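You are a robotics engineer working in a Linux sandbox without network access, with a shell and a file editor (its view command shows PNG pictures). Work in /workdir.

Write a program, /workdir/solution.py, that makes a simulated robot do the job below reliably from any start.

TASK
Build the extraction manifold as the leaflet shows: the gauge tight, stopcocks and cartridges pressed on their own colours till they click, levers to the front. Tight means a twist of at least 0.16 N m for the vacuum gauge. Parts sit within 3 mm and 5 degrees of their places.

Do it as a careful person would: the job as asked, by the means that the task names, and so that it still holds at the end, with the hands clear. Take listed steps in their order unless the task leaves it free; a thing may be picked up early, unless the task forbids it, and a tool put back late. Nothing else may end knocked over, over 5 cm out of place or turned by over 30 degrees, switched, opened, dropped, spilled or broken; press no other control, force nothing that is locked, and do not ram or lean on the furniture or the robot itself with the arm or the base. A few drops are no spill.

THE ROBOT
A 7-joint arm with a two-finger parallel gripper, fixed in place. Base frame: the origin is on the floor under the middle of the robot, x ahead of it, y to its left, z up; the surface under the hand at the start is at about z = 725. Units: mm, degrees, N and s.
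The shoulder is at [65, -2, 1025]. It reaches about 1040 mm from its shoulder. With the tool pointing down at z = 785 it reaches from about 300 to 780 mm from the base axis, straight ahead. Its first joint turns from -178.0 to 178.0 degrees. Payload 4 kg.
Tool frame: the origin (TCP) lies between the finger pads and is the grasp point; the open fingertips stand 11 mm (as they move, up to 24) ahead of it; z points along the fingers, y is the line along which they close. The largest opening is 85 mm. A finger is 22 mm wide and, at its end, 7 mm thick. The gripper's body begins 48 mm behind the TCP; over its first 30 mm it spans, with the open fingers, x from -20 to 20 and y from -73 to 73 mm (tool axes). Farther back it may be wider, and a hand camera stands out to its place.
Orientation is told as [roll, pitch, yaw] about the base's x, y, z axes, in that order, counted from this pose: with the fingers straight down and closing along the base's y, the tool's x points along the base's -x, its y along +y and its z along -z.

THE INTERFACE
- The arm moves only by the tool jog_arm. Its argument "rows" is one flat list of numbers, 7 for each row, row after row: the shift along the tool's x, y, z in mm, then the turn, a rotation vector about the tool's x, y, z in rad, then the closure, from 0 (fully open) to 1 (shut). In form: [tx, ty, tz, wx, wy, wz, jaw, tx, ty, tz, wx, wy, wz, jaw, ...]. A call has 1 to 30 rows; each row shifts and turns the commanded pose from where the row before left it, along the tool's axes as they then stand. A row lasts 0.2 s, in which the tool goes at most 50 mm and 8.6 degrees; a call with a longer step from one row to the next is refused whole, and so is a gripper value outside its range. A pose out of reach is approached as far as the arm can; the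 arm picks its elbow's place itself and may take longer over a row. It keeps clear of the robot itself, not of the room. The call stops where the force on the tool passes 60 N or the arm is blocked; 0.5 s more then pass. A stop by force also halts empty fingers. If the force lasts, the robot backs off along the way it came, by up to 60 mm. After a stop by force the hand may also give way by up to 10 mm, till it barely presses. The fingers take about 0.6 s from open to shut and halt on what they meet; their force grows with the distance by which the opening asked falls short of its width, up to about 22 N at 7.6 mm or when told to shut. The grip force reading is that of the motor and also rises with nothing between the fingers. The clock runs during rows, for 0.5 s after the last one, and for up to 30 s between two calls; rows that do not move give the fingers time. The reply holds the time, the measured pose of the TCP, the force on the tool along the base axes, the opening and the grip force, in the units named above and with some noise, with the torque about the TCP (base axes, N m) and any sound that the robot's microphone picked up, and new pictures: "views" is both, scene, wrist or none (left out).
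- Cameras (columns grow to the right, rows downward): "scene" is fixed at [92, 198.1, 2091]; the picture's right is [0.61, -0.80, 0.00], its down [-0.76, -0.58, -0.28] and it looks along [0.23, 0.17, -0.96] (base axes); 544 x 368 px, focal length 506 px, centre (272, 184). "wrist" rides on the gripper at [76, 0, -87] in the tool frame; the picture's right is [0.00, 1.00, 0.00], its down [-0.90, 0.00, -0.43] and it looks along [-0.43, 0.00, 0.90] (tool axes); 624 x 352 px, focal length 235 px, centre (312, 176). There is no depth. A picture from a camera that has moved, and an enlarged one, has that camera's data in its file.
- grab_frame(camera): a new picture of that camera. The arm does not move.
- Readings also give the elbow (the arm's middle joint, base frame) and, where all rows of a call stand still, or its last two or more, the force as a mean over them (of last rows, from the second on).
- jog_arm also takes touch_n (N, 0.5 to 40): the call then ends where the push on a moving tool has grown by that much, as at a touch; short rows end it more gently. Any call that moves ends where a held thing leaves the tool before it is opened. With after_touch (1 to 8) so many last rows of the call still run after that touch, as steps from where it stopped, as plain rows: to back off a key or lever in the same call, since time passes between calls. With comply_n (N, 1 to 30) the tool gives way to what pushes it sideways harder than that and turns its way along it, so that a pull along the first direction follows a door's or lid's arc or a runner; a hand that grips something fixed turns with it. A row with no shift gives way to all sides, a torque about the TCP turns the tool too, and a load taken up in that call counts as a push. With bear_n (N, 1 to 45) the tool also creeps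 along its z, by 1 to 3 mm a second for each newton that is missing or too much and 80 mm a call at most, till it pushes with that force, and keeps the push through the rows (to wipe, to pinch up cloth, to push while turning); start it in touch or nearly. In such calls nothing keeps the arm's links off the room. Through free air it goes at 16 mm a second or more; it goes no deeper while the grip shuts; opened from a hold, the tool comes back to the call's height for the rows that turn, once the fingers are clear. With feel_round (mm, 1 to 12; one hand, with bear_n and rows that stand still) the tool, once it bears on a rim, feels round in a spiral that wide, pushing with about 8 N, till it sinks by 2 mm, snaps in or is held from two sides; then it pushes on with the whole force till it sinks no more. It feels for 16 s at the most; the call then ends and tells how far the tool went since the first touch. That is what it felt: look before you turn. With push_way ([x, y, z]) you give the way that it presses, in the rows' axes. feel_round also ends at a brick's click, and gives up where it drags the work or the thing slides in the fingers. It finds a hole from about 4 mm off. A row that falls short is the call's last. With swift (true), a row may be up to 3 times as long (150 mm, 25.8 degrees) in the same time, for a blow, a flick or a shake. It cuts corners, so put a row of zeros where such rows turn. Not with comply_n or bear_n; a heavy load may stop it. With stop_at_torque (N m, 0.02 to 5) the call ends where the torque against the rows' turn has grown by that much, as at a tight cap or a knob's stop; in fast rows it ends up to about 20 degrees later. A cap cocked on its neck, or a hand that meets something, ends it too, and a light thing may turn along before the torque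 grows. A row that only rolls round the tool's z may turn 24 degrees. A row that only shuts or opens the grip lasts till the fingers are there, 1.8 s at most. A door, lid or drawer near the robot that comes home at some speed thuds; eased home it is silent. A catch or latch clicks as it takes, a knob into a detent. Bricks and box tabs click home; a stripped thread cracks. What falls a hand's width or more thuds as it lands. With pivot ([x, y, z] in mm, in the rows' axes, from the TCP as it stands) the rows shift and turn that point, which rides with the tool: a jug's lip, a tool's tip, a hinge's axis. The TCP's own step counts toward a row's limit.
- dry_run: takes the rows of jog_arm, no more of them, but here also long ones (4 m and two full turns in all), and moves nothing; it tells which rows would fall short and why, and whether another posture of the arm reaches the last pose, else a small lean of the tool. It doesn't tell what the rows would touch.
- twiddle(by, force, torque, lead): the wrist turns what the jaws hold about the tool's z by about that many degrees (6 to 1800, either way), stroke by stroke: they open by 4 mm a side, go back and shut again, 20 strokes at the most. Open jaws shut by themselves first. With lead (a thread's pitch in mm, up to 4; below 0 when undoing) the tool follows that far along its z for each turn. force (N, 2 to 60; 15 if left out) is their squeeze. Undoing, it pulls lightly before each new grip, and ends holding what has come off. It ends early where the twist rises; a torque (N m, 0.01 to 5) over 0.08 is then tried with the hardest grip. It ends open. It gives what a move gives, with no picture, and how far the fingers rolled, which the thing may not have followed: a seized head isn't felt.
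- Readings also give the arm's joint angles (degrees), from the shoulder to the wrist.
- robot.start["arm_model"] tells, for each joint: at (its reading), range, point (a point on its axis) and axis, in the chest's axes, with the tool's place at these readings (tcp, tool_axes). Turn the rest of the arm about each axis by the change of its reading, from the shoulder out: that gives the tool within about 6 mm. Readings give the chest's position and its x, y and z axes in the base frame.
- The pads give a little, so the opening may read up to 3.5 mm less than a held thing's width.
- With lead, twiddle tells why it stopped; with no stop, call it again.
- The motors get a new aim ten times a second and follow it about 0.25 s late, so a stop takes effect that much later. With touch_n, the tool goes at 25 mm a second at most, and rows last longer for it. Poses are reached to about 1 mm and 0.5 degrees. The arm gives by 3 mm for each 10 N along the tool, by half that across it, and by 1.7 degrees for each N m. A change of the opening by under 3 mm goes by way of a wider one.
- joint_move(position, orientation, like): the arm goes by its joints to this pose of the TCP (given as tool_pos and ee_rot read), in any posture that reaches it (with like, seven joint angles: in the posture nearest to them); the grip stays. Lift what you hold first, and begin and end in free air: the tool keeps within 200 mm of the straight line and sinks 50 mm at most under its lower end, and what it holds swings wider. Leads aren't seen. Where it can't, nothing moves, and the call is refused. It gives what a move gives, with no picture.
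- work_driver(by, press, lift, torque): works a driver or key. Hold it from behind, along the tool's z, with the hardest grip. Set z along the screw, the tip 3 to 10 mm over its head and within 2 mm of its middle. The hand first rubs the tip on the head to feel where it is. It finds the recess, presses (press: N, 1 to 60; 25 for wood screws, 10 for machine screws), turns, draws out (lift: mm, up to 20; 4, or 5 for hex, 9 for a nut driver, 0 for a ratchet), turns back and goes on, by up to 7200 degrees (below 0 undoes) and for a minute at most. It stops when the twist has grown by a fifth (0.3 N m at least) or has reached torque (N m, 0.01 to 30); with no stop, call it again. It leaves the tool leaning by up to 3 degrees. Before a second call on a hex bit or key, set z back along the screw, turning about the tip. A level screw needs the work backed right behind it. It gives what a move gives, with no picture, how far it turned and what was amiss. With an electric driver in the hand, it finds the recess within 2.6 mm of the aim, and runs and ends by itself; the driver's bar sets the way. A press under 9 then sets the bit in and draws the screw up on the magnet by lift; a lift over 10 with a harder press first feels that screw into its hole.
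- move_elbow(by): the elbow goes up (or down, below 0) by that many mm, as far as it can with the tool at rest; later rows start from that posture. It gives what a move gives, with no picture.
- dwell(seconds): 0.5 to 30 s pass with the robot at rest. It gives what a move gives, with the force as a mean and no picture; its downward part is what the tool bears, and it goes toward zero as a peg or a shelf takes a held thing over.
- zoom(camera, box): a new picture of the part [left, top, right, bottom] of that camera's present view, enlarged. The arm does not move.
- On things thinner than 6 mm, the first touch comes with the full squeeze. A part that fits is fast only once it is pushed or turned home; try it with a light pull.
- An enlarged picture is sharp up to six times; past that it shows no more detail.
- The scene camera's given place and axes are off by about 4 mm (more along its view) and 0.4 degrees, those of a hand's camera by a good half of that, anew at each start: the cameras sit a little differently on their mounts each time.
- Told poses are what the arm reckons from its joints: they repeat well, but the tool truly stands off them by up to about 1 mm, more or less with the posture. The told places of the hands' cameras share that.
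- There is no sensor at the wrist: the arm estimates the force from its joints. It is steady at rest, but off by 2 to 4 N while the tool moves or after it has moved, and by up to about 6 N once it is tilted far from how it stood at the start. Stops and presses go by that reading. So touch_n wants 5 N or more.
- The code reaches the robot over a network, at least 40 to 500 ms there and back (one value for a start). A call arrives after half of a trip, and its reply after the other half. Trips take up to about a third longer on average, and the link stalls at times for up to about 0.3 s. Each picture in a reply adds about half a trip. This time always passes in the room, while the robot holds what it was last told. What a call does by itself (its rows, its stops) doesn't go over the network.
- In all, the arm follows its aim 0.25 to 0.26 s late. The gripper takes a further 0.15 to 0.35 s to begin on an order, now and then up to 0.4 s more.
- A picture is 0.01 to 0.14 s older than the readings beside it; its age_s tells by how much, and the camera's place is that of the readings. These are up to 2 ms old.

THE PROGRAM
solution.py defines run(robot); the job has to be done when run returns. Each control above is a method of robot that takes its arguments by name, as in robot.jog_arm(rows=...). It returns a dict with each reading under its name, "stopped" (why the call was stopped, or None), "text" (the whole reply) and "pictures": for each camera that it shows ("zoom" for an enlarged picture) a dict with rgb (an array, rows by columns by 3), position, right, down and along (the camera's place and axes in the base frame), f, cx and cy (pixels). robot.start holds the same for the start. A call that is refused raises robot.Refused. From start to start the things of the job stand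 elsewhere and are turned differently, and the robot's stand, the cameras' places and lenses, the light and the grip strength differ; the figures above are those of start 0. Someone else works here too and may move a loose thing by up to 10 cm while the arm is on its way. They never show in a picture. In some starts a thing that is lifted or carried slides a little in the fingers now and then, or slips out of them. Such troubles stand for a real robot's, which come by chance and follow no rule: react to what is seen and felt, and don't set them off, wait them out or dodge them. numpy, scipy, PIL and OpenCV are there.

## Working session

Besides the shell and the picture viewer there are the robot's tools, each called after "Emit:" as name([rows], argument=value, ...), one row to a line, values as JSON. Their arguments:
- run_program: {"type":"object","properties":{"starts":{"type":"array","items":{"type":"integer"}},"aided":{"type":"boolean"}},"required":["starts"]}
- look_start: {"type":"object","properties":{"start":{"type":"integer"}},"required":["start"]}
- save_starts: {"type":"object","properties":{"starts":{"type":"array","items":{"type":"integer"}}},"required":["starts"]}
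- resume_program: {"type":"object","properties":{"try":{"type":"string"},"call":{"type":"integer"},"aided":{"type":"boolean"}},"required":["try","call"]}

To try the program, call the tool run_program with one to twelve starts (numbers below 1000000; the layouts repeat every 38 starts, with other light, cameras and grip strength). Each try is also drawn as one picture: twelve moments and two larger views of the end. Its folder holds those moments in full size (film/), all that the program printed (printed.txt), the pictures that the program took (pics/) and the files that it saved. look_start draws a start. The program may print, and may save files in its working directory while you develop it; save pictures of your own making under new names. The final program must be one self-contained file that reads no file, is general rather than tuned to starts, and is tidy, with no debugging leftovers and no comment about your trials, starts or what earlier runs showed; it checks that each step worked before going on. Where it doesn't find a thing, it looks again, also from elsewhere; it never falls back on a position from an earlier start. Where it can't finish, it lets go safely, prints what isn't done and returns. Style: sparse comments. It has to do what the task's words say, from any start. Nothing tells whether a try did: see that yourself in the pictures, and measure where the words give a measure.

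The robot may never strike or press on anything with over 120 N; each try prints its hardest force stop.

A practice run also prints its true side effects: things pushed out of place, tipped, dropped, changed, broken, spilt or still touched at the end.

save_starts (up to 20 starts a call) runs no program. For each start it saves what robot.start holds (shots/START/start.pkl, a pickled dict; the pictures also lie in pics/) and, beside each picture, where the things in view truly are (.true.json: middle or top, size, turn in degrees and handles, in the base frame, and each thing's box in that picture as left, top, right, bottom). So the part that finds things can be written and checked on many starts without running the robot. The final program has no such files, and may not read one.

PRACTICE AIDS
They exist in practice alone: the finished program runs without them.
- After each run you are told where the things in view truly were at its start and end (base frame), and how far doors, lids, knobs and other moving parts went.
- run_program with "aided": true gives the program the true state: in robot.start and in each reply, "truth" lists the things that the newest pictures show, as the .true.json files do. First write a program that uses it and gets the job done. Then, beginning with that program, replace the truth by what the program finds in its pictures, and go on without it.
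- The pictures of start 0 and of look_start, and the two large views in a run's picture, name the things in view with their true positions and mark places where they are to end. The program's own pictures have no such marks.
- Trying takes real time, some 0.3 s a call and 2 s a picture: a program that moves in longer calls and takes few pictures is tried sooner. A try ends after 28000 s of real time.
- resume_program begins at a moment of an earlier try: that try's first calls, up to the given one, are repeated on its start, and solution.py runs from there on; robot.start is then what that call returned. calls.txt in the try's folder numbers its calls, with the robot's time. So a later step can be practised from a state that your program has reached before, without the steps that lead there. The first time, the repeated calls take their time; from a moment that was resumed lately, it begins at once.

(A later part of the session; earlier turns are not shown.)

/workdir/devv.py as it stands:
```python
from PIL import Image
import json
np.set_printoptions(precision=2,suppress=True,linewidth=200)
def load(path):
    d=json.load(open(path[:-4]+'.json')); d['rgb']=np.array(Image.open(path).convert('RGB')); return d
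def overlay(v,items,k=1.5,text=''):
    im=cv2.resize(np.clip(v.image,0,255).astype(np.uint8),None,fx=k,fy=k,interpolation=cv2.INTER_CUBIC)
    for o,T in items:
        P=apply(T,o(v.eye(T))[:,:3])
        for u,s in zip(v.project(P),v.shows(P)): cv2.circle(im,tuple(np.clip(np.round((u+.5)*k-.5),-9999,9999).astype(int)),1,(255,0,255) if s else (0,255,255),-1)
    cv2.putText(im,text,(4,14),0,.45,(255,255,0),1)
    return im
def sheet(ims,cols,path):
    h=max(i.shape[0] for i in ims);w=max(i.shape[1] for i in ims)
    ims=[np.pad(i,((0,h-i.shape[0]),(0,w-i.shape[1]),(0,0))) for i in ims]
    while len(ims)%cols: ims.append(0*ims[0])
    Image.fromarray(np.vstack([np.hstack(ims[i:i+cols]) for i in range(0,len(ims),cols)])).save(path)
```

```bash
cd /workdir && wc -l src/*.py && cat mk.py && cat src/c_job.py | head -520
```

```text
  576 src/a_vision.py
  241 src/b_arm.py
  988 src/c_job.py
 1805 total
import sys,base64,pickle,glob,argparse
p=argparse.ArgumentParser();p.add_argument('--state');p.add_argument('--until');p.add_argument('--final',action='store_true');p.add_argument('--nopics',action='store_true');p.add_argument('--extra');p.add_argument('--at');p.add_argument('--call',type=int);p.add_argument('--skip',default='');a=p.parse_args()
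s=''.join(open(f).read() for f in sorted(glob.glob('src/*.py')))
if not a.final:
    st=base64.b64encode(open(a.state,'rb').read()).decode() if a.state else None
    arm=pickle.load(open('shots/0/start.pkl','rb'))['arm_model']
    s+=f"\nSTATE={st!r}\nAT={a.at!r}\nCALL={a.call!r}\nSKIP={a.skip!r}\nUNTIL={a.until!r}\nPICS={not a.nopics}\nARM={arm!r}\nDEVV={open('devv.py').read()!r}\n"+open('dev.py').read()
    if a.extra: s+=open(a.extra).read()
open('solution.py','w').write(s); compile(s,'solution.py','exec')


# ---------------------------------------------------------------- the things

class Thing:
    def __init__(self, name, outline, *boxes):
        self.name, self.outline, self.boxes = name, outline, boxes
        self.height = max(high[2] for _, high in boxes)
        self.corners = np.array([corner for box in boxes for corner in itertools.product(*zip(*box))], float)

    def gripped(self, width, bite, gap):
        """`width` is what the fingers close on, `bite` how far down they reach, `gap` their play when open."""
        self.width, self.bite, self.gap = width, bite, gap
        return self

    def rolling(self, shape, waist):
        """`shape` is its outline from any side; turned end for end about the height `waist`, it looks much the same."""
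        self.shape, self.waist = shape, pose(z=waist)
        return self

    def grasp(self, heading, lean=0.0, shift=0.0):
        """The tool's pose in the thing's frame."""
        s, c = abs(np.sin(np.radians(lean))), np.cos(np.radians(lean))
        depth = (self.bite / 2 - 11 * s) / c
        return hand((0, 0, self.height - self.bite / 2), heading, lean) @ pose(shift, 0, depth - fingertip(self.width))


def box(a, b, height):
    return (-a, -b, 0), (a, b, height)


TANK = Thing("tank", tank_outline, box(96, 40, 13), ((-98, -41, 0), (98, -34, 93)), ((-98, 34, 0), (98, 41, 93)),
             ((-98, -41, 0), (-90, 41, 93)), ((90, -41, 0), (98, 41, 93)),
             ((-100, -44, 0), (166, 44, 3)), ((128, -18, 0), (164, 18, 42)), ((98, -6, 0), (130, 6, 30)))
TRAY = Thing("fittings stand", tray_outline, ((-84, -66, 0), (84, 74, 28)))
STAND = Thing("tube stand", stand_outline, box(84, 22, 26))
RACK = Thing("rack", rack_outline, box(89, 33, 8), box(86, 15, 37), box(8, 5, 71)).gripped(16, 22, 14)
LID = Thing("lid", lid_outline, box(98, 42, 14), box(84, 13, 28)).gripped(26, 13, 14)
GAUGE = (Thing("gauge", gauge_outline, box(5, 5, 17), ((-19, -19, 17), (19, 19, 32)))
         .gripped(40, 14.5, 12).rolling(gauge_shape, 24.5))
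TUBES = [Thing(f"tube {i + 1}", tube_outline, box(7.5, 7.5, 66))
         .gripped(16, 18, 11).rolling(tube_shape, 33) for i in range(4)]
STOPCOCKS = {c: Thing(f"{c} stopcock", stopcock_outline(c), box(6.5, 6.5, 34), ((-3, -16, 11), (3, 0, 31)))
             .gripped(13, 19, 11).rolling(stopcock_shape(c), 21) for c in PORTS}
CARTRIDGES = {c: Thing(f"{c} cartridge", cartridge_outline(c), box(7, 7, 66), ((-9, -9, 66), (9, 9, 70)))
              .gripped(19, 18, 10).rolling(cartridge_shape(c), 46.4) for c in PORTS}

LARGE = (TANK, TRAY, RACK, STAND, LID)
REVERSED = {RACK: pose(yaw=180), STAND: pose(yaw=180), TRAY: pose(0, 8, 0, 180)}
UPRIGHT = (3, 3, 0, 0, 0, 0)
SLIDING = (0, 1, 5, 0, 8, 0)
LEANS = (0, 4, 8, 12, 16, 20, 25, 30, 35)
NECK = 0.79

GAUGE_SLOT = pose(0, 54, 19)
GAUGE_HOME = pose(146, 0, 33.2)
THREAD_TURN, THREAD_LENGTH = 1080, 3.8
RACK_HOME = pose(0, 0, 13)
LID_HOME = pose(0, 0, 87)


class OutOfReach(Trouble):
    """No grasp can be reached."""


def standing(thing):
    """The slack for fitting a large thing. Only the tank and the lid have edges crisp enough to tell their height."""
    return 8, 8, 1.5 * (thing in (TANK, LID)), 0, 0, 3


def distance_to(points, low, high):
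    return np.linalg.norm(np.maximum(0, np.maximum(np.subtract(low, points), np.subtract(points, high))), axis=-1)


def clearance(tool, opening, obstacles):
    """The room round the hand, its camera and the wrist, leaving out the fingers' ends."""
    side = opening / 2 + 19
    balls = np.array([(85, 0, -97, 29), (50, 0, -110, 25), (60, 25, -150, 28), (60, -25, -150, 28),
                      (0, 0, -130, 48), (0, 0, -190, 48), (0, 20, -85, 38), (0, -20, -85, 38),
                      (0, 52, -62, 20), (0, -52, -62, 20), (0, side, -34, 16), (0, -side, -34, 16)])
    centres = apply(tool, balls[:, :3])
    distances = [distance_to(apply(inv(T), centres), *box) for T, *box in obstacles] + [centres[:, 2] - BENCH]
    return (np.array(distances) - balls[:, 3]).min()


def extent(part, T, axis):
    """From where to where a round part at T reaches along an axis."""
    ends = []
    for low, high in part.boxes:
        corners = np.array(list(itertools.product(*zip(low, high))), float)
        if low[0] == low[1]:
            corners[:, :2] = corners[:, :1] * unit(T[axis, :2])
        ends += list(apply(T, corners)[:, axis])
    return min(ends), max(ends)


def distinct(found, enough):
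    """The best few of some sorted (pose, score), one for each place."""
    poses = []
    for T, score in found:
        if score > enough and len(poses) < 6 and all(np.linalg.norm((T - other)[:3, 3]) > 35 for other in poses):
            poses.append(T)
    return poses


# ---------------------------------------------------------------- finding and handling

class Hold:
    """Follows a part that may slide down between the pads, or swing about the line along which they close."""

    def __init__(self, part, outline, view, tool, T):
        self.pivot = pose(0, 0, part.height - part.bite / 2, heading_of(inv(T) @ tool))
        self.outline = carried(level_edges(outline), inv(self.pivot))
        self.swing = 1.0 if part in LARGE else 2.0
        seen = fit(view, self.outline, T @ self.pivot, SLIDING, (1.2, 0.8, 0.5))[0]
        self.bias, self.usual = inv(T) @ seen, agreement(view, self.outline, seen)
        if np.abs(difference(self.pivot, self.bias)).max() > 4:
            self.bias = self.pivot

    def track(self, view, T):
        """The part's pose, last known as T."""
        last = T @ self.bias
        seen = fit(view, self.outline, last, SLIDING, (1.5, 0.8, 0.5))[0]
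        score = agreement(view, self.outline, seen)
        for across, margin in ((0, 0.1), (8, 0.2)):
            if score < 0.8 * self.usual:
                slides = nudge([(x, 0, z, 0, turn, 0) for x in range(-across, across + 1, 2)
                                for z in range(-17, 10) for turn in range(-24, 25, 2)])
                other = fit(view, self.outline, best_of(view, self.outline, last @ slides, 1),
                            (across,) + SLIDING[1:], (1.5, 0.8, 0.5))[0]
                if agreement(view, self.outline, other) > score + margin:
                    seen, score = other, agreement(view, self.outline, other)
        way = difference(last, seen)
        moved = np.linalg.norm(way[:3]) > 1.2 or np.linalg.norm(way[3:]) > self.swing
        return seen @ inv(self.bias) if moved and score > 0.6 * self.usual else T


class Handler:
    """Keeps track of where things are, and moves them."""

    def __init__(self, robot):
        self.arm = Arm(robot)
        self.eyes = Eyes(robot, self.arm)
        self.places = {}    # thing: its holder and its pose on that
        self.slots = {}     # small part: the place where it was kept
        self.goals = {}     # part: the place that it was last taken up for
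        self.lost = {}      # part: the point where it was last known
        self.fast = set()   # the parts that have clicked home
        self.part = self.held = self.goal = self.hold = None

    def where(self, thing):
        if thing is None:
            return np.eye(4)
        holder, place = self.places[thing]
        return self.where(holder) @ place

    def note(self, thing, holder, T):
        self.places[thing] = holder, inv(self.where(holder)) @ T

    def seated(self, thing):
        """Whether the rack or the lid is in its place in or on the tank."""
        holder, place = self.places.get(thing, (None, None))
        return holder is TANK and place[2, 3] < TANK.height - 3

    def seen_at(self, thing, T):
        """Notes a large thing's pose. Once the lid is on, the tank goes with it."""
        holder, place = self.places.get(thing, (None, None))
        if self.seated(thing):
            self.note(TANK, None, T @ inv(place))
        else:
            self.note(thing, holder, T)

    def lose(self, part):
        T = self.arm.now @ self.held if part is self.part else self.where(part)
        self.lost[part], self.part = apply(T, (0, 0, part.height / 2)), None
        del self.places[part]

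    # -- finding things

    def recognise(self, thing, view, near, radius, slack):
        """A large thing's likeliest pose near a place, and how well it matches."""
        found = search(view, thing.outline, near[2, 3], near[:2, 3] - radius, near[:2, 3] + radius, 2.5, count=3)
        T, share = max((fit(view, thing.outline, T, slack, (5, 3, 2, 1.2, 0.8)) for T in found), key=lambda f: f[1])
        if thing is TRAY and not self.slots:
            T = max((T, T @ REVERSED[TRAY]), key=lambda T: fit(view, gauge_outline, T @ GAUGE_SLOT, UPRIGHT)[1])
        elif thing in REVERSED and thing in self.places and T[:2, 0] @ self.where(thing)[:2, 0] < 0:
            T = T @ REVERSED[thing]
        return T, share

    def scene_views(self):
        """Pictures from the fixed camera, with the arm out of its way to one side after another."""
        scene = self.eyes.whole["scene"]
        middle = bearing(scene.on_plane(scene.centre, BENCH) - self.arm.shoulder)
        yield self.eyes.look("scene")
        for swing in (-55, 40, -85, 0):
            place = apply(pose(*self.arm.shoulder[:2], 0, middle + swing), (430, 0, BENCH + 320))
            self.travel(hand(place, middle + swing + np.clip(self.arm.joints[6], -120, 120)))
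            yield self.eyes.look("scene")

    def survey(self, things, levels=(BENCH,)):
        """Finds large things with the fixed camera."""
        missing, shoulder = list(things), self.arm.shoulder[:2]
        for view, enough in zip(self.scene_views(), (0.6, 0.55, 0.5, 0.45, 0.4)):
            corners = view.on_plane(view.size * [[0, 0], [1, 0], [0, 1], [1, 1]], BENCH)[:, :2]
            low, high = (np.clip(c, shoulder - 980, shoulder + 980) for c in (corners.min(0), corners.max(0)))
            for thing in list(missing):
                for z in levels:
                    near = search(view, thing.outline, z, low, high, count=1)[0]
                    closer = self.eyes.look("scene", apply(near, thing.corners), 45)
                    T, share = self.recognise(thing, closer, near, 50, (8, 8, 8, 0, 0, 3))
                    if share > enough and abs(T[2, 3] - z) < 45:
                        self.seen_at(thing, pose(*closer.on_plane(closer.project(T[:3, 3]), z), yaw_of(T)))
                        missing.remove(thing)
                        break
            if not missing:
                return
        raise Trouble("not found: " + ", ".join(thing.name for thing in missing))

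    def look(self, thing=None, T=None, margin=6.0):
        """A picture from the hand, enlarged round a thing."""
        points = thing and apply(self.where(thing) if T is None else T, thing.corners)
        view = self.eyes.look("wrist", points, margin)
        for other in self.places:
            if other is not thing and (other not in LARGE or other is self.part):
                T = self.arm.now @ self.held if other is self.part else self.where(other)
                view.blinds += [(T, *box) for box in other.boxes]
        return view

    def sight(self, thing):
        """Measures a large thing from where the hand is. Tells whether it was about where it was thought to be."""
        if thing is RACK and self.seated(RACK):
            return self.sight_deck()
        before, slack = self.where(thing), standing(thing)
        view = self.look(thing, margin=12)
        T, share = fit(view, thing.outline, before, slack)
        for radius in (20, 150):
            if share < 0.65:
                other = self.recognise(thing, view if radius < 100 else self.look(), before, radius, slack)
                if other[1] > share + 0.05:
                    T, share = other
        if share < 0.45:
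            self.survey([thing], [before[2, 3]])
            return False
        self.seen_at(thing, T)
        moved = difference(before, T)
        return np.hypot(*moved[:2]) < 25 and abs(moved[5]) < 8

    def sight_deck(self):
        """Measures the rack in the tank. Where it isn't as it was, looks for the tank from higher up."""
        if self.stands(RACK):
            return True
        before, tool = self.where(TANK), self.arm.aim
        self.revisit(TANK, pose(25), 260)
        if np.abs(difference(before, self.where(TANK))).max() > 2:
            return False
        self.travel(tool)
        return True

    def showing(self, part):
        """The outline of what stands out of a part's holder."""
        holder, place = self.places[part]
        if holder in (TRAY, STAND):
            return above(part.outline, holder.height - 1 - place[2, 3])
        if holder is RACK:
            return above(part.outline, 40)
        return rack_deck_outline if part is RACK and self.seated(RACK) else part.outline

    def stands(self, part):
        """Measures a part from where the hand is. Tells whether it stands where it was thought to."""
        holder, before, view = self.places[part][0], self.where(part), self.look(part)
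        slack = (2, 2, 1, 0, 0, 1) if part in LARGE else (2, 2, 0, 0, 0, 0)
        T, share = fit(view, self.showing(part), before, slack, (2.5, 1.5, 0.8))
        if share < (0.5 if holder in (TRAY, STAND) else 0.3) or np.linalg.norm(difference(before, T)[:3]) > 3:
            return False
        if part in STOPCOCKS.values() and part not in self.fast:
            T = find_lever(view, T, 180 if part in self.lost else 12)
        self.note(part, holder, T)
        return True

    def expect(self, part):
        if not self.stands(part):
            self.lose(part)
            raise Trouble("it isn't where it should be")

    def overlook(self, T, height, heading=None):
        """Goes where the hand's camera has a good view of a place."""
        if heading is None:
            heading = bearing(T[:3, 3] - self.arm.shoulder) + np.clip(self.arm.joints[6], -120, 120)
        self.travel(self.arm.reachable(hand(T[:3, 3] + (0, 0, height), heading)))

    def revisit(self, thing, place, height, heading=None):
        """Goes over a place on a large thing, and measures the thing. `heading` tells the camera's side from its pose."""
        for _ in range(3):
            self.overlook(self.where(thing) @ place, height, heading and heading(self.where(thing)))
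            if self.sight(thing):
                return

    def take_stock(self):
        """Measures all the large things anew."""
        for thing in LARGE:
            hidden = thing is RACK and self.seated(RACK) or thing is TANK and self.seated(LID)
            if thing in self.places and not hidden:
                with suppress(Trouble):
                    self.revisit(thing, pose(), max(thing.height + 120, self.top() + 50 - self.where(thing)[2, 3]))

    # -- moving about

    def obstacles(self, but=None):
        return [(self.where(thing), *box) for thing in self.places for box in thing.boxes
                if thing not in (self.part, but)]

    def room(self, points, but=None):
        return np.min([distance_to(apply(inv(T), points), *box) for T, *box in self.obstacles(but)], 0)

    def effort(self, tool, opening, obstacles):
        """How bad a pose is for the arm's reach and for the hand's room."""
        strain = self.arm.strain(tool)
        if strain == np.inf:
            return strain
        room = clearance(tool, opening, obstacles)
        return np.inf if room < -2 else strain + max(0.0, 12 - room) / 2

    def top(self):
        return max([BENCH + TANK.height] + [T[2, 3] + high[2] for T, _, high in self.obstacles()])

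    def travel(self, tool):
        hang = 30.0
        if self.part:
            hang = max(hang, np.linalg.norm(self.held[:3, 3]) + (20 if self.part in LARGE else 4))
        self.arm.travel(tool, self.top() + hang + 18)

    def choose(self, part, start, lift, target, options):
        """The easiest of several (grasp, place on the target, rise over that place, cost)."""
        obstacles, opening = self.obstacles(part), part.width + part.gap
        end = self.where(target)
        best, lowest, known = None, np.inf, {}

        def effort(tool, rise):
            key = (np.round(tool, 2) + 0).tobytes()
            if key not in known:
                known[key] = self.effort(tool, opening, obstacles) + self.arm.strain(raised(tool, rise))
            return known[key]

        for grasp, place, rise, cost in sorted(options, key=lambda option: option[3]):
            if cost >= lowest:
                break
            cost += effort(start @ grasp, lift)
            if cost < lowest:
                cost += effort(end @ place @ grasp, rise)
                cost += abs(self.arm.wind(end @ place @ grasp) - self.arm.wind(start @ grasp)) / 90
            if cost < lowest:
                best, lowest = (grasp, place), cost
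        if best is None:
            raise OutOfReach("it is out of reach")
        return best

    # -- picking

    def pick(self, part, lift, target, options):
        """Takes up a part, with a grasp that also suits one of its places on the target."""
        arm = self.arm
        arm.jaw = 1 - (part.width + part.gap) / 85
        for _ in range(4):
            grasp, place = self.choose(part, self.where(part), lift, target, options)
            self.travel(arm.reachable(raised(self.where(part) @ grasp, part.bite + 30), 3))
            if self.sight(part if part in LARGE else self.places[part][0]) and arm.spare(self.where(part) @ grasp) > 0:
                break
        else:
            raise Trouble("it doesn't stay in one place")
        if part not in LARGE:
            self.expect(part)
        start, shown = self.where(part), self.showing(part)
        self.close_on(start @ grasp, part.bite)
        start = arm.now @ pose(y=-apply(inv(arm.now) @ start, (0, 0, part.height))[1]) @ inv(arm.now) @ start
        view = self.look(part, start)
        seen, share = fit(view, shown, start, (2, 2, 0, 0, 0, 2 * (part in LARGE)), (2, 1.2, 0.6))
        if part in LARGE:
            start = seen
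        if share < 0.3 or not part.width - 5 < arm.width < part.width + 2.5:
            raise Trouble("the fingers didn't get a proper hold")
        self.part, self.held, self.goal, arm.holding = part, inv(arm.now) @ start, (target, place), True
        self.hold, self.goals[part] = Hold(part, shown, view, arm.now, start), self.goal
        arm.go(raised(arm.aim, lift), 8, 0)

    def close_on(self, tool, clear):
        """Comes down to a grasp from `clear` above it, and shuts the fingers."""
        arm = self.arm
        arm.go(raised(tool, clear + 6), 15, 0)
        arm.align(raised(tool, clear + 3), (0, 0, 20), 0.7, 2)
        if not arm.go(tool, 3, touch_n=9) and arm.now[2, 3] > tool[2, 3] + 4.5:
            raise Trouble("the fingers met something")
        arm.grip(0)

    def check_hold(self):
        """Measures how far the part has slid in the fingers since it was taken."""
        T = self.arm.now @ self.held
        view = self.eyes.look("wrist", apply(T, self.part.corners), 8)
        self.held = inv(self.arm.now) @ self.hold.track(view, T)
        return view

    # -- placing

    def tool_for(self, goal):
        return goal @ inv(self.held)

    def short_of(self, goal):
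        return (self.arm.now @ self.held)[2, 3] - goal[2, 3]

    def bring(self, hover):
        """Carries the held part over its place, and measures where that is."""
        target, place = self.goal
        for _ in range(4):
            self.travel(self.arm.reachable(self.tool_for(self.where(target) @ hover @ place), 3))
            if self.sight(target):
                return self.where(target) @ place
        raise Trouble(f"the {target.name} doesn't stay in one place")

    def lower(self, goal, depth):
        """Lowers the held part into an opening that is `depth` deep, till it touches."""
        arm, tool = self.arm, self.tool_for(goal)
        arm.go(arm.reachable(raised(tool, depth + 8), 0), 12, 0)
        arm.align(raised(tool, depth + 3), self.held[:3, 3], 0.4, 3)
        path = arm.straight(arm.aim, raised(tool, depth - 3), 1.0)
        arm.follow(path + arm.straight(path[-1], raised(tool, -3), 1.0 + depth / 25), 0, touch_n=7)

    def insert(self, goal, depth, within=3.0):
        arm = self.arm
        self.lower(goal, depth)
        if self.short_of(goal) > max(within - 1, depth - 8):
            arm.press(9, feel_round=4)
            arm.go(raised(arm.aim, -3 - max(0.0, self.short_of(goal))), 1.0 + depth / 25, 0, touch_n=7)
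        if self.short_of(goal) > within:
            raise Trouble("it doesn't go down into its place")

    def release(self, rise=30):
        arm, part = self.arm, self.part
        self.places[part], self.part = self.goal, None
        arm.grip(arm.width + part.gap)
        arm.go(arm.reachable(raised(arm.aim, part.bite + 4), 0), 8, 0)
        arm.go(arm.reachable(raised(arm.aim, rise), 3))

    def put_back(self):
        self.goal, origin = self.places[self.part], self.where(self.part)
        self.travel(self.arm.reachable(self.tool_for(raised(origin, 45)), 3))
        self.insert(origin, 25, 6)
        self.release()

    def back_off(self):
        """Gets the hand empty and up into free air. A part that may be fast already is let go where it is."""
        arm = self.arm
        if arm.holding:
            target, place = self.goal
            if np.linalg.norm(difference(self.where(target) @ place, arm.now @ self.held)[:3]) > 4:
                with suppress(Trouble):
                    self.put_back()
        if arm.holding:
            with suppress(Trouble):
                arm.go(raised(arm.aim, BENCH - arm.aim[2, 3]), 4, 0, touch_n=7)
        if self.part:
            self.lose(self.part)
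        if arm.jaw == 1:
            arm.grip(arm.width + 12)
        self.travel(arm.reachable(raised(arm.now, max(5.0, BENCH + 220 - arm.now[2, 3]))))

    # -- things that are hard to reach

    def fetch(self, part, headings, leans, homes, rise):
        """Takes up the rack or the lid. Where one grasp doesn't do, it rests across the tank for another."""
        options = [(part.grasp(h, lean), home, rise, lean) for h in headings for lean in leans for home in homes]
        options += [(part.grasp(h, lean), pose(0, 0, TANK.height, yaw), 20, 60 + lean + abs(yaw % 180 - 90) / 10)
                    for h in headings for lean in LEANS for yaw in range(0, 360, 15) if 30 < yaw % 180 < 150]
        for _ in range(8):
            try:
                self.pick(part, 20, TANK, options)
            except OutOfReach:
                self.drag(part, headings)
                continue
            if self.goal[1][2, 3] < TANK.height:
                return
            self.insert(self.bring_large(20), 2, 6)
            self.release()
        raise Trouble("it stays out of reach")

    def bring_large(self, rise, aside=0.0):
        goal = self.bring(pose(0, aside, 130 - self.goal[1][2, 3]))
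        self.arm.go(self.arm.reachable(self.tool_for(raised(goal, rise + 10)), 0))
        self.check_hold()
        return goal

    def drags(self, part, headings):
        """Ways to hook shut fingers behind the ridge of the rack or the lid: (cost, hook, direction of the pull)."""
        arm, obstacles = self.arm, self.obstacles(part)
        (a, b, floor), (_, ridge, top) = part.boxes[0][1], part.boxes[1][1]
        rim = rectangle(0, 0, floor, a, b, EITHER, 15)[:, :3]
        tips = [(x, y, fingertip(0)) for x in (-11, 11) for y in (-12, 12)]
        for side, x in itertools.product((0, 180), (-65, 65) if part is RACK else (-65, 0, 65)):
            T, shift = self.where(part) @ pose(yaw=side), 50 / (1 + (x / 80) ** 2)
            after = T @ pose(0, -shift, 0, -np.degrees(shift * x / 80 ** 2))
            grasps = [after @ part.grasp(h, lean) for h in headings for lean in (0, 30)]
            ease = max(min(25, arm.spare(g), 2 * clearance(g, part.width + part.gap, obstacles)) for g in grasps)
            cost = 8 * max(0.0, 12 - self.room(apply(after, rim), part).min()) - ease
            for lean, play in itertools.product(range(15, 56, 5), (7, 2.5)):
                behind_ridge = ridge + play + 10 * np.tan(np.radians(lean))
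                hook = T @ hand((x, behind_ridge, top - 10), 90, lean) @ pose(11, 0, -fingertip(0))
                if self.room(apply(hook, tips), part).min() > play / 3:
                    effort = sum(self.effort(pose(*-by * T[:3, 1]) @ hook, 0, obstacles) for by in (0, 57))
                    yield cost + effort + lean / 4 - play, hook, -T[:3, 1]

    def drag(self, part, headings):
        """Slides the rack or the lid a step towards where it can be gripped."""
        arm = self.arm
        self.revisit(part, pose(), 150, lambda T: bearing(T[:3, 3] - arm.shoulder))
        cost, hook, way = min(self.drags(part, headings), key=lambda plan: plan[0], default=(np.inf, None, None))
        if cost == np.inf:
            raise Trouble("it is out of reach")
        arm.jaw = 0.98
        self.travel(arm.reachable(raised(hook, 25), 0))
        arm.align(raised(hook, 14), (0, 0, 20), 1.0, 1)
        if arm.go(hook, 4, 0, touch_n=10):
            arm.go(pose(*57 * way) @ hook, 5, 0, touch_n=25)
```

```bash
cd /workdir && sed -n 520,990p src/c_job.py
```

```text
            arm.go(pose(*57 * way) @ hook, 5, 0, touch_n=25)
        arm.go(arm.reachable(pose(*-2 * way[:2], 30) @ arm.aim, 0), 10)


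# ---------------------------------------------------------------- parts that have fallen

class Rescuer(Handler):
    def regain(self, part):
        """Finds a lost part. Unless it stands on the manifold, it is made ready to be picked again."""
        haunts = [known[part] for known in (self.goals, self.slots) if part in known]
        for _ in range(6):
            if any(self.stands_at(part, *haunt) for haunt in haunts):
                break
            if part in LARGE:
                self.survey([part], (BENCH, BENCH + TANK.height))
                break
            T = self.seek(part)
            holders = [holder for holder, place in haunts
                       if tilt_of(T) < 10 and np.linalg.norm((self.where(holder) @ place - T)[:3, 3]) < 6]
            if holders:
                self.note(part, holders[0], T)
                break
            self.fast.discard(part)
            self.set_right(part, T)
        else:
            raise Trouble("it can't be stood up")
        del self.lost[part]

    def stands_at(self, part, holder, place):
        T = self.where(holder) @ place
        if np.hypot(*(T[:2, 3] - self.lost[part][:2])) > 120:
            return False
        if part in LARGE:
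            self.overlook(T, part.height + 75)
        else:
            self.revisit(holder, place, part.height + 75)
        self.places[part] = holder, place
        if not self.stands(part):
            del self.places[part]
        return part in self.places

    # -- seeking

    def peer(self, camera, points, margin):
        """A picture in which the known parts don't count."""
        view = self.eyes.look(camera, np.array(points), margin)
        for thing in self.places:
            if thing not in LARGE or camera == "wrist":
                more = -2 if thing in LARGE else 3 if camera == "wrist" else 6
                view.blinds += [(self.where(thing), np.subtract(low, more), np.add(high, more)) for low, high in thing.boxes]
        return view

    def leads(self, part, shape):
        """Lines of sight, each as a point and a direction, on which a lost part may lie."""
        last, scene = np.r_[self.lost[part][:2], BENCH + 20], self.eyes.whole["scene"]
        yield last, ABOVE
        tiles = sorted((last + (x, y, 0) for x, y in itertools.product(range(-810, 811, 270), repeat=2)),
                       key=lambda tile: np.linalg.norm(tile - last))
        tiles = [tile for tile in tiles if np.hypot(*(tile - self.arm.shoulder)[:2]) < 1000
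                 and scene.shows(tile + arc(0, 0, 0, 120, EITHER)[:, :3]).any()]
        for _ in itertools.islice(self.scene_views(), 1, 3):
            for tile in tiles:
                for T in distinct(spot(self.peer("scene", [tile], 175), shape, tile, 150, 4), 0.45):
                    closer = self.peer("scene", [T[:3, 3]], 70)
                    for T in distinct(spot(closer, shape, T[:3, 3], 30), 0.6):
                        yield T[:3, 3], closer.T[:3, 3] - T[:3, 3]
        for point in last + np.array([(0, 0, 0), (90, 90, 0), (90, -90, 0), (-90, -90, 0), (-90, 90, 0)]):
            self.view_from(point, 260)
            view = self.peer("wrist", [point], 130)
            for T in distinct(spot(view, shape, point, 110, 3), 0.6):
                yield T[:3, 3], view.T[:3, 3] - T[:3, 3]

    def view_from(self, point, height, other_eye=None):
        """Goes over a point, with the camera on a side from which little hides it, and away from an earlier one."""
        arm, obstacles = self.arm, self.obstacles()
        out = (point - arm.shoulder)[:2]
        over = np.r_[arm.shoulder[:2] + unit(out) * np.clip(np.linalg.norm(out), 340, 850), max(point[2] + height, self.top() + 45)]
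        ring = point + arc(0, 0, 3, 15, EITHER)[:, :3]

        def cost(tool):
            eye = (tool @ self.eyes.seat)[:3, 3]
            hidden = np.any([behind(apply(inv(T), eye), apply(inv(T), ring), *box) for T, *box in obstacles], 0).mean()
            close = 0.0 if other_eye is None else max(0.0, 115 - np.hypot(*(eye - other_eye)[:2])) / 60
            return hidden + close + abs(arm.wind(tool) - arm.joints[6]) / 2000

        self.travel(min((arm.reachable(hand(over, bearing(out) + wind)) for wind in range(-140, 141, 20)), key=cost))

    def seek(self, part):
        """A lost part's pose."""
        shape, tried = carried(part.shape, inv(part.waist)), []
        for point, way in self.leads(part, shape):
            points = [point + way * (BENCH + height - point[2]) / way[2] for height in (10, 36, 75, 120, 150)]
            if all(np.linalg.norm(points[0] - earlier) > 15 for earlier in tried[1:]):
                tried.append(points[0])
                T = self.examine(part, shape, points[:2] + [p for p in points[2:] if self.room(p) < 45])
                if T is not None:
                    return T
        raise Trouble("it can't be found")

    def examine(self, part, shape, points):
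        """A part's pose from two pictures by the hand's camera, if it lies near one of some points."""
        def likeliest(found):
            possible = [f for f in found if extent(part, f[0] @ inv(part.waist), 2)[0] > BENCH - 7]
            return max(possible, key=lambda f: f[1], default=(pose(), 0.0))

        self.view_from(points[0], 150)
        first = self.peer("wrist", points, 70)
        found = sorted((f for p in points for f in spot(first, shape, p, 45)), key=lambda f: -f[1])[:5]
        if found[0][1] < 0.45:
            return None
        point = found[0][0][:3, 3]
        self.view_from(point, 110, first.T[:3, 3])
        second = self.peer("wrist", [point], 65)
        T, score = likeliest([triangulate(first, second, shape, T) for T, _ in found]
                             + [triangulate(second, first, shape, T) for T, _ in spot(second, shape, point, 30)[:3]])
        T, score = likeliest([(T, score), triangulate(first, second, shape, T @ nudge([0, 0, 0, 180, 0, 0]))])
        if score < 0.5:
            return None
        turns = [T @ inv(part.waist) @ pose(yaw=yaw) for yaw in range(0, 360, 5 if part in STOPCOCKS.values() else 360)]
        return max(turns, key=lambda T: contrast(first, lever_shape, T) + contrast(second, lever_shape, T))

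    # -- standing a part up

    def side_grasps(self, part, T):
        """Ways to take a fallen part across its upper end, or else from end to end: (grasp, cost)."""
        obstacles, dip = self.obstacles(), min(part.width / 2, 8) - 0.7
        for heading, lean, aside in itertools.product(bearing(T[:3, 2]) + np.arange(0, 360, 30), range(-40, 61, 5), (0, -6, 6)):
            along = abs(hand((0, 0, 0), heading)[:3, 1] @ T[:3, 2])
            if 0.2 < along < 0.97:
                continue
            tool = hand(apply(T, (0, 0, NECK * part.height)), heading, lean)
            low, high = extent(part, inv(tool) @ T, 1)
            tip = fingertip(high - low)
            tool = raised(tool @ pose(aside, (low + high) / 2, 11 - tip), 11 * np.abs(tool[2, ::2]).sum() - aside * tool[2, 0] - dip)
            half = (high - low + part.gap) / 2
            fingers = [(x, side * (half + y), tip - z) for x in (-11, 0, 11) for side in (-1, 1)
                       for y, z in ((0, 0), (8, 0), (16, 12), (0, 30), (20, 35))]
            room = [self.room(apply(raised(tool, rise), fingers)).min() for rise in (3, 12, 30)]
            if min(room) > 0:
                yield inv(T) @ tool, self.effort(tool, 2 * half, obstacles) + 20 * along + max(0.0, 6 - room[1]) + abs(lean) / 10 + abs(aside)

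    def clearing(self, near):
        """A bare place on the bench, as a pose whose x is a way from which the hand can come at it slantwise."""
        known = np.vstack([apply(self.where(thing), thing.corners) for thing in LARGE] + [self.bench])[:, :2]
        grid = np.mgrid[-1000:1000:20, -1000:1000:20].reshape(2, -1).T
        grid = np.array([(*p, BENCH + 8) for p in grid[Delaunay(known).find_simplex(grid) >= 0]])
        costs = np.linalg.norm(grid - near, axis=1) / 60 + np.maximum(0, 95 - self.room(grid)) / 3
        obstacles, plans = self.obstacles(), []
        for i in np.argsort(costs)[:200]:
            for way in bearing(grid[i] - self.arm.shoulder) + np.array([-80, 80]):
                effort = self.effort(hand(grid[i], way + 180, 50) @ pose(z=-20), 40, obstacles)
                plans.append((pose(*grid[i, :2], BENCH, way), -costs[i] - effort))
        for T in distinct(sorted(plans, key=lambda plan: -plan[1]), -np.inf):
            self.overlook(T, self.top() + 60 - BENCH)
            image, seen = self.eyes.look("wrist", T[None, :3, 3], 80).plan(T[:2, 3] - 45, (45, 45), 2, BENCH)
            if np.linalg.norm(slopes(image, LIGHT, 1.0, 0.04), axis=2)[seen].max() < 0.7 or np.linalg.norm(T[:3, 3] - near) < 70:
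                return T
        raise Trouble("there is no room to turn it")

    def set_right(self, part, T):
        """Stands a fallen part in its slot. Where no grasp allows that, lays it on the bench so that one will."""
        arm, (holder, slot) = self.arm, self.slots[part]
        grasps = [(grasp, cost) for grasp, cost in self.side_grasps(part, T) if cost < np.inf]
        if not grasps:
            raise Trouble("it lies where the fingers can't get at it")
        try:
            grasp, place = self.choose(part, T, 20, holder, [
                (grasp, slot @ pose(yaw=yaw), 35, cost + (180 - tilt_of(grasp)) / 4)
                for grasp, cost in grasps if tilt_of(grasp) > 125 for yaw in range(0, 360, 15)])
            self.revisit(holder, slot, part.height + 75)
        except OutOfReach:
            holder, (grasp, place) = None, self.choose(part, T, 20, None, self.layings(part, grasps, T[:3, 3]))
        self.snatch(part, T, grasp, (holder, place))
        goal = self.where(holder) @ place
        self.travel(arm.reachable(self.tool_for(raised(goal, 45)), 3))
        if holder:
            square = pose(yaw=heading_of(inv(self.held)))
            T = arm.now @ self.held @ square
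            T, share = fit(self.look(part, T), part.shape, T, (1.5, 1, 3, 0, 3, 0), (4, 2.5, 1.5, 1))
            if share > 0.35:
                self.held = inv(arm.now) @ T @ inv(square)
            self.insert(goal, holder.height - slot[2, 3])
        else:
            arm.go(self.tool_for(raised(goal, 12)), 10, 0)
            arm.go(self.tool_for(raised(goal, -8)), 2, 0, touch_n=7)
        self.release()
        self.lose(part)

    def layings(self, part, grasps, near):
        """Ways to lay a part down in a clearing, as options to choose from."""
        clearing = self.clearing(near)
        for (grasp, cost), lean in itertools.product(grasps, range(-40, 71, 5)):
            lie = hand((0, 0, 0), 0, lean) @ inv(grasp)
            lie = pose(yaw=-bearing(lie[:3, 2])) @ pose(*-apply(lie, (0, 0, part.height / 2))) @ lie
            if tilt_of(lie) > 45:
                askew, height = abs(tilt_of(lie) - (48 if part is GAUGE else 90)), -extent(part, lie, 2)[0]
                for yaw in (0, 15, -15, 180):
                    yield grasp, clearing @ pose(0, 0, height, yaw) @ lie, 20, cost + askew + abs(yaw) / 5

    def snatch(self, part, T, grasp, goal):
        """Takes up a fallen part. Gripped across, it is turned square by the pads."""
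        arm, neck = self.arm, pose(z=NECK * part.height)
        width = np.ptp(extent(part, inv(grasp), 1))
        arm.jaw = max(0.0, 1 - (width + part.gap) / 85)
        self.travel(arm.reachable(raised(T @ grasp, 45), 3))
        self.close_on(T @ grasp, 25)
        if arm.width < min(width, part.width) - 6:
            raise Trouble("the fingers didn't get a proper hold")
        held = inv(arm.now) @ T @ neck
        held[1, 3] = (inv(grasp) @ neck)[1, 3] if arm.width > width - 4 else 0
        if abs(held[1, 2]) < 0.5:
            held[:3, :3] = Rotation.from_rotvec(np.cross(held[:3, 2], held[:3, 2] * [1, 0, 1])).as_matrix() @ held[:3, :3]
        self.note(part, None, T)
        self.part, self.held, self.goal, arm.holding = part, held @ inv(neck), goal, True
        arm.go(raised(arm.aim, 20), 5, 0)


# ---------------------------------------------------------------- the leaflet's steps

class Job(Rescuer):
    turned = 0.0

    def find_things(self):
        """Finds the large things, and the seat of the hand's camera from three views of the tank."""
        self.survey(LARGE)
        views, poses, surveyed = [], [], self.where(TANK)
        self.bench = np.vstack([apply(self.where(thing), thing.corners) for thing in LARGE])
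        out = bearing(self.where(TANK)[:3, 3] - self.arm.shoulder)
        for wind in np.array([115, 0, -115]) * np.sign(self.arm.joints[6] or 1):
            self.overlook(self.where(TANK) @ pose(25), 215, out + wind)
            if not self.sight(TANK):
                raise Trouble("the tank has moved")
            views.append(self.look(TANK, margin=12))
            poses.append(self.where(TANK))
        mount, tank, miss = calibrate(views, poses, tank_outline)
        if miss > 1.0:
            raise Trouble("the views of the tank don't agree")
        self.eyes.mount, self.eyes.scene_error = mount, pose(*(tank - surveyed)[:2, 3])
        self.note(TANK, None, tank)
        self.places.update({tube: (STAND, pose(x, 0, 5)) for tube, x in zip(TUBES, ROW)})

    def read_tray(self):
        """Notes which colour stands where in the fittings stand, and where the levers point."""
        self.revisit(TRAY, pose(0, -10), 160, lambda T: yaw_of(T) + 90)
        tray = self.where(TRAY)
        view = self.eyes.look("wrist", apply(tray, [(x, y, z) for x in (-75, 75) for y, z in ((-66, 54), (10, 28))]), 4)
        self.places[GAUGE] = TRAY, GAUGE_SLOT
        for parts, y, z, radius, band in ((STOPCOCKS, -48.3, 20, 6, 28), (CARTRIDGES, 0, 3, 7.5, 36)):
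            slots = [tray @ pose(x, y, z) for x in ROW]
            tints = []
            for T in slots:
                ring = arc(0, 0, band, radius, EITHER, 9, np.radians(bearing(view.eye(T))), 0.7)[:, :3]
                tints.append(unit(np.median(view.colours(apply(T, ring)), axis=0)))
            order = max(itertools.permutations(PORTS), key=lambda o: sum(t @ HUES[c] for t, c in zip(tints, o)))
            for colour, T in zip(order, slots):
                if parts is STOPCOCKS:
                    T = find_lever(view, fit(view, parts[colour].outline, T, (2, 2, 0, 0, 0, 0), (2, 1))[0], 60)
                self.note(parts[colour], TRAY, T)
        self.slots = {part: place for part, place in self.places.items() if part not in LARGE}

    def gauge_strokes(self):
        """The hand's first heading, the span through which it can turn the gauge, and its lean."""
        home = (self.where(TANK) @ GAUGE_HOME)[:3, 3]
        out, obstacles = bearing(home - self.arm.shoulder), self.obstacles(GAUGE)
        plans = []
        for lean in LEANS:
            def free(wind):
                tool = pose(*home) @ GAUGE.grasp(out + wind, lean)
                return self.effort(tool, 50, obstacles) < np.inf and self.arm.spare(raised(tool, 15)) > 5

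            runs = [list(run) for fine, run in itertools.groupby(range(-140, 141, 10), free) if fine]
            plans += [(out + run[-1], run[-1] - run[0], lean) for run in runs if len(run) > 4]
        if not plans:
            raise Trouble("the gauge's block is out of reach")
        return max(plans, key=lambda plan: min(plan[1], 120) + plan[1] / 100 - plan[2])

    def set_gauge(self):
        first, _, lean = self.gauge_strokes()
        first -= yaw_of(self.where(TANK))
        self.pick(GAUGE, 14, TANK, [(GAUGE.grasp(h, lean), GAUGE_HOME @ pose(0, 0, THREAD_LENGTH, first - h), 15, 0)
                                    for h in range(0, 360, 15)])
        goal = self.bring(pose(z=85))
        self.check_hold()
        self.insert(goal, 4.6, 2.8)
        self.turned = 0.0

    def fit_gauge(self):
        if self.places[GAUGE][0] is not TANK:
            self.set_gauge()
        self.tighten_gauge()

    def tighten_gauge(self):
        arm = self.arm
        first, span, lean = self.gauge_strokes()
        home = pose(*(self.where(TANK) @ GAUGE_HOME)[:3, 3])

        def start():
            return raised(home @ GAUGE.grasp(first, lean), THREAD_LENGTH * max(0.0, 1 - self.turned / THREAD_TURN))

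        def swung(tool, angle):
            return home @ pose(yaw=-angle) @ inv(home) @ tool

        def twists(angle):
            """The readings while the hand turns on in small steps."""
            readings = []
            for more in (3, 6, 9, 12):
                arm.go(swung(start(), angle + more), rest=1)
                readings.append(arm.moment[2])
            return np.array(readings)

        if not self.part:
            arm.jaw = 1 - 52 / 85
            self.travel(arm.reachable(raised(start(), 20), 3))
            arm.go(start(), 3, touch_n=9)
        while self.turned < THREAD_TURN + 600:
            if not self.part:
                arm.align(start(), (0, 0, 20), 0.7, 2)
                arm.grip(0)
            if arm.width < GAUGE.width - 5:
                self.lose(GAUGE)
                raise Trouble("it isn't on its block")
            sink = THREAD_LENGTH / THREAD_TURN * np.clip(THREAD_TURN - self.turned, 0, span)
            shares = np.linspace(0, 1, int(span / 8) + 2)
            stroke = [raised(swung(arm.aim, span * share), -1 - sink * share) for share in shares]
            free = arm.follow(stroke, 0, stop_at_torque=0.3)
            angle = span if free else np.clip((first - heading_of(arm.now) + 10) % 360 - 10, 0, span)
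            self.turned += max(angle, 10)
            self.places[GAUGE], self.part = (TANK, GAUGE_HOME), None
            arm.grip(50)
            if not free or self.turned > THREAD_TURN:
                angle = max(0, angle - 26)
                arm.follow([swung(start(), angle + more) for more in (20, 13, 6, 0)])
                idle = twists(angle).mean()
                arm.grip(0)
                twist = twists(angle + 12) - idle
                arm.grip(52)
                angle += 24
                if self.turned > 0.8 * THREAD_TURN and (twist.mean() > 0.2 or twist.max() > 0.32):
                    arm.go(arm.reachable(raised(arm.aim, 15), 0), 8, 0)
                    return
            arm.follow([swung(start(), a) for a in np.linspace(angle, 0, int(angle / 8) + 2)])
        self.turned = THREAD_TURN
        raise Trouble("it doesn't come tight")

    def fit_rack(self):
        if self.seated(RACK):
            return
        self.fetch(RACK, (90, 270), LEANS[:3], (RACK_HOME, RACK_HOME @ pose(yaw=180)), 95)
        self.insert(self.bring_large(90), 80)
        self.release(40)
        self.expect(RACK)

    def fit_tube(self, tube, x):
        if self.places[tube][0] is RACK:
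            return
        options = []
        for side, lean in itertools.product((0, 180), LEANS[:7]):
            off_handle = 3.0 * np.sign(x) * (1 if side == 0 else -1) * (abs(x) < 30)
            options += [(tube.grasp(h, lean, off_handle), pose(x, 0, 3, side - h), 45, lean) for h in range(0, 360, 15)]
        self.pick(tube, 26, RACK, options)
        goal = self.bring(pose(z=92))
        self.check_hold()
        self.insert(goal, 34)
        self.release()
        self.expect(tube)

    def fit_lid(self):
        if self.seated(LID):
            return
        self.fetch(LID, (0, 180), LEANS, [LID_HOME], 20)
        # The lid would hide the tank, so it waits beside it while that is measured.
        aside = 100 * np.sign(apply(inv(self.where(TANK)), self.arm.shoulder)[1])
        self.insert(self.bring_large(16, aside), 6)
        self.release(50)
        self.expect(LID)

    def plug(self, goal):
        """Presses the held part home till it clicks."""
        arm, part = self.arm, self.part
        clicks = arm.clicks
        self.lower(goal, 8)
        if arm.clicks == clicks:
            arm.press(15, 8)
        if arm.clicks == clicks:
            arm.press(20, feel_round=4)
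        if arm.clicks == clicks:
            self.check_hold()
            if self.short_of(goal) > 2:
                raise Trouble("it doesn't click home")
        else:
            arm.press(12, 3)
        self.fast.add(part)
        self.release()
        self.expect(part)

    def fit_stopcock(self, colour):
        part = STOPCOCKS[colour]
        if part in self.fast:
            return
        self.pick(part, 12, LID, [(part.grasp(h, lean), pose(PORTS[colour], 0, 20), 12, abs(lean) + h / 6)
                                  for h in (90, 270) for lean in LEANS[:6] + (-4, -8, -12)])
        goal = self.bring(pose(z=30))
        self.check_lever(goal)
        self.plug(goal)

    def check_lever(self, goal):
        """Measures how a stopcock has turned in the fingers, with its white lever against the lid's coloured field."""
        arm, lever = self.arm, np.array([0, -13.5, 30.7])

        def spin(turn):
            self.held, self.hold.bias = self.held @ pose(yaw=turn), pose(yaw=-turn) @ self.hold.bias

        spin(heading_of(inv(self.held)) % 180 - 90)
        for _ in range(3):
            before = self.held
            ray = lever - (inv(self.held) @ self.eyes.seat)[:3, 3]
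            spot = lever - ray * (lever[2] + 26) / ray[2]
            arm.go(arm.reachable(self.tool_for(goal @ pose(-spot[0], -27.5 - spot[1], 20)), 0), 15)
            view = self.check_hold()
            if np.allclose(before, self.held):
                break
        T = fit(view, above(self.part.outline, 32), arm.now @ self.held, (1, 1, 0, 0, 0, 0), (1, 0.5))[0]
        turn = difference(T, find_lever(view, T, 20))[5]
        if abs(turn) > 1.8:
            spin(turn)

    def fit_cartridge(self, colour):
        part = CARTRIDGES[colour]
        if part in self.fast:
            return
        self.pick(part, 29, LID, [
            (part.grasp(h, lean), pose(PORTS[colour], 0, 46, side - h), 12, lean + 3 * abs(np.cos(np.radians(side))))
            for lean in LEANS[:6] for h in range(0, 360, 30) for side in range(0, 360, 30)])
        goal = self.bring(pose(z=30))
        self.check_hold()
        self.plug(goal)

    def steps(self):
        return ([("finding the things", self.find_things), ("reading the colours", self.read_tray),
                 ("gauge", self.fit_gauge), ("rack", self.fit_rack)]
                + [(tube.name, partial(self.fit_tube, tube, x)) for tube, x in zip(TUBES, ROW)]
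                + [("lid", self.fit_lid)]
                + [(f"{c} stopcock", partial(self.fit_stopcock, c)) for c in PORTS]
                + [(f"{c} cartridge", partial(self.fit_cartridge, c)) for c in PORTS])

    def attempt(self, name, step):
        for again in range(5):
            try:
                if again:
                    self.take_stock()
                for part in list(self.lost):
                    self.regain(part)
                step()
                return True
            except Trouble as trouble:
                print(f"{name}: {trouble}")
                with suppress(Trouble):
                    self.back_off()
        return False


def run(robot):
    job = Job(robot)
    steps = job.steps()
    while steps and job.attempt(*steps[0]):
        steps.pop(0)
    with suppress(Trouble):
        job.back_off()
    print("Not done: " + ", ".join(name for name, _ in steps) if steps else "The manifold is built.")
```

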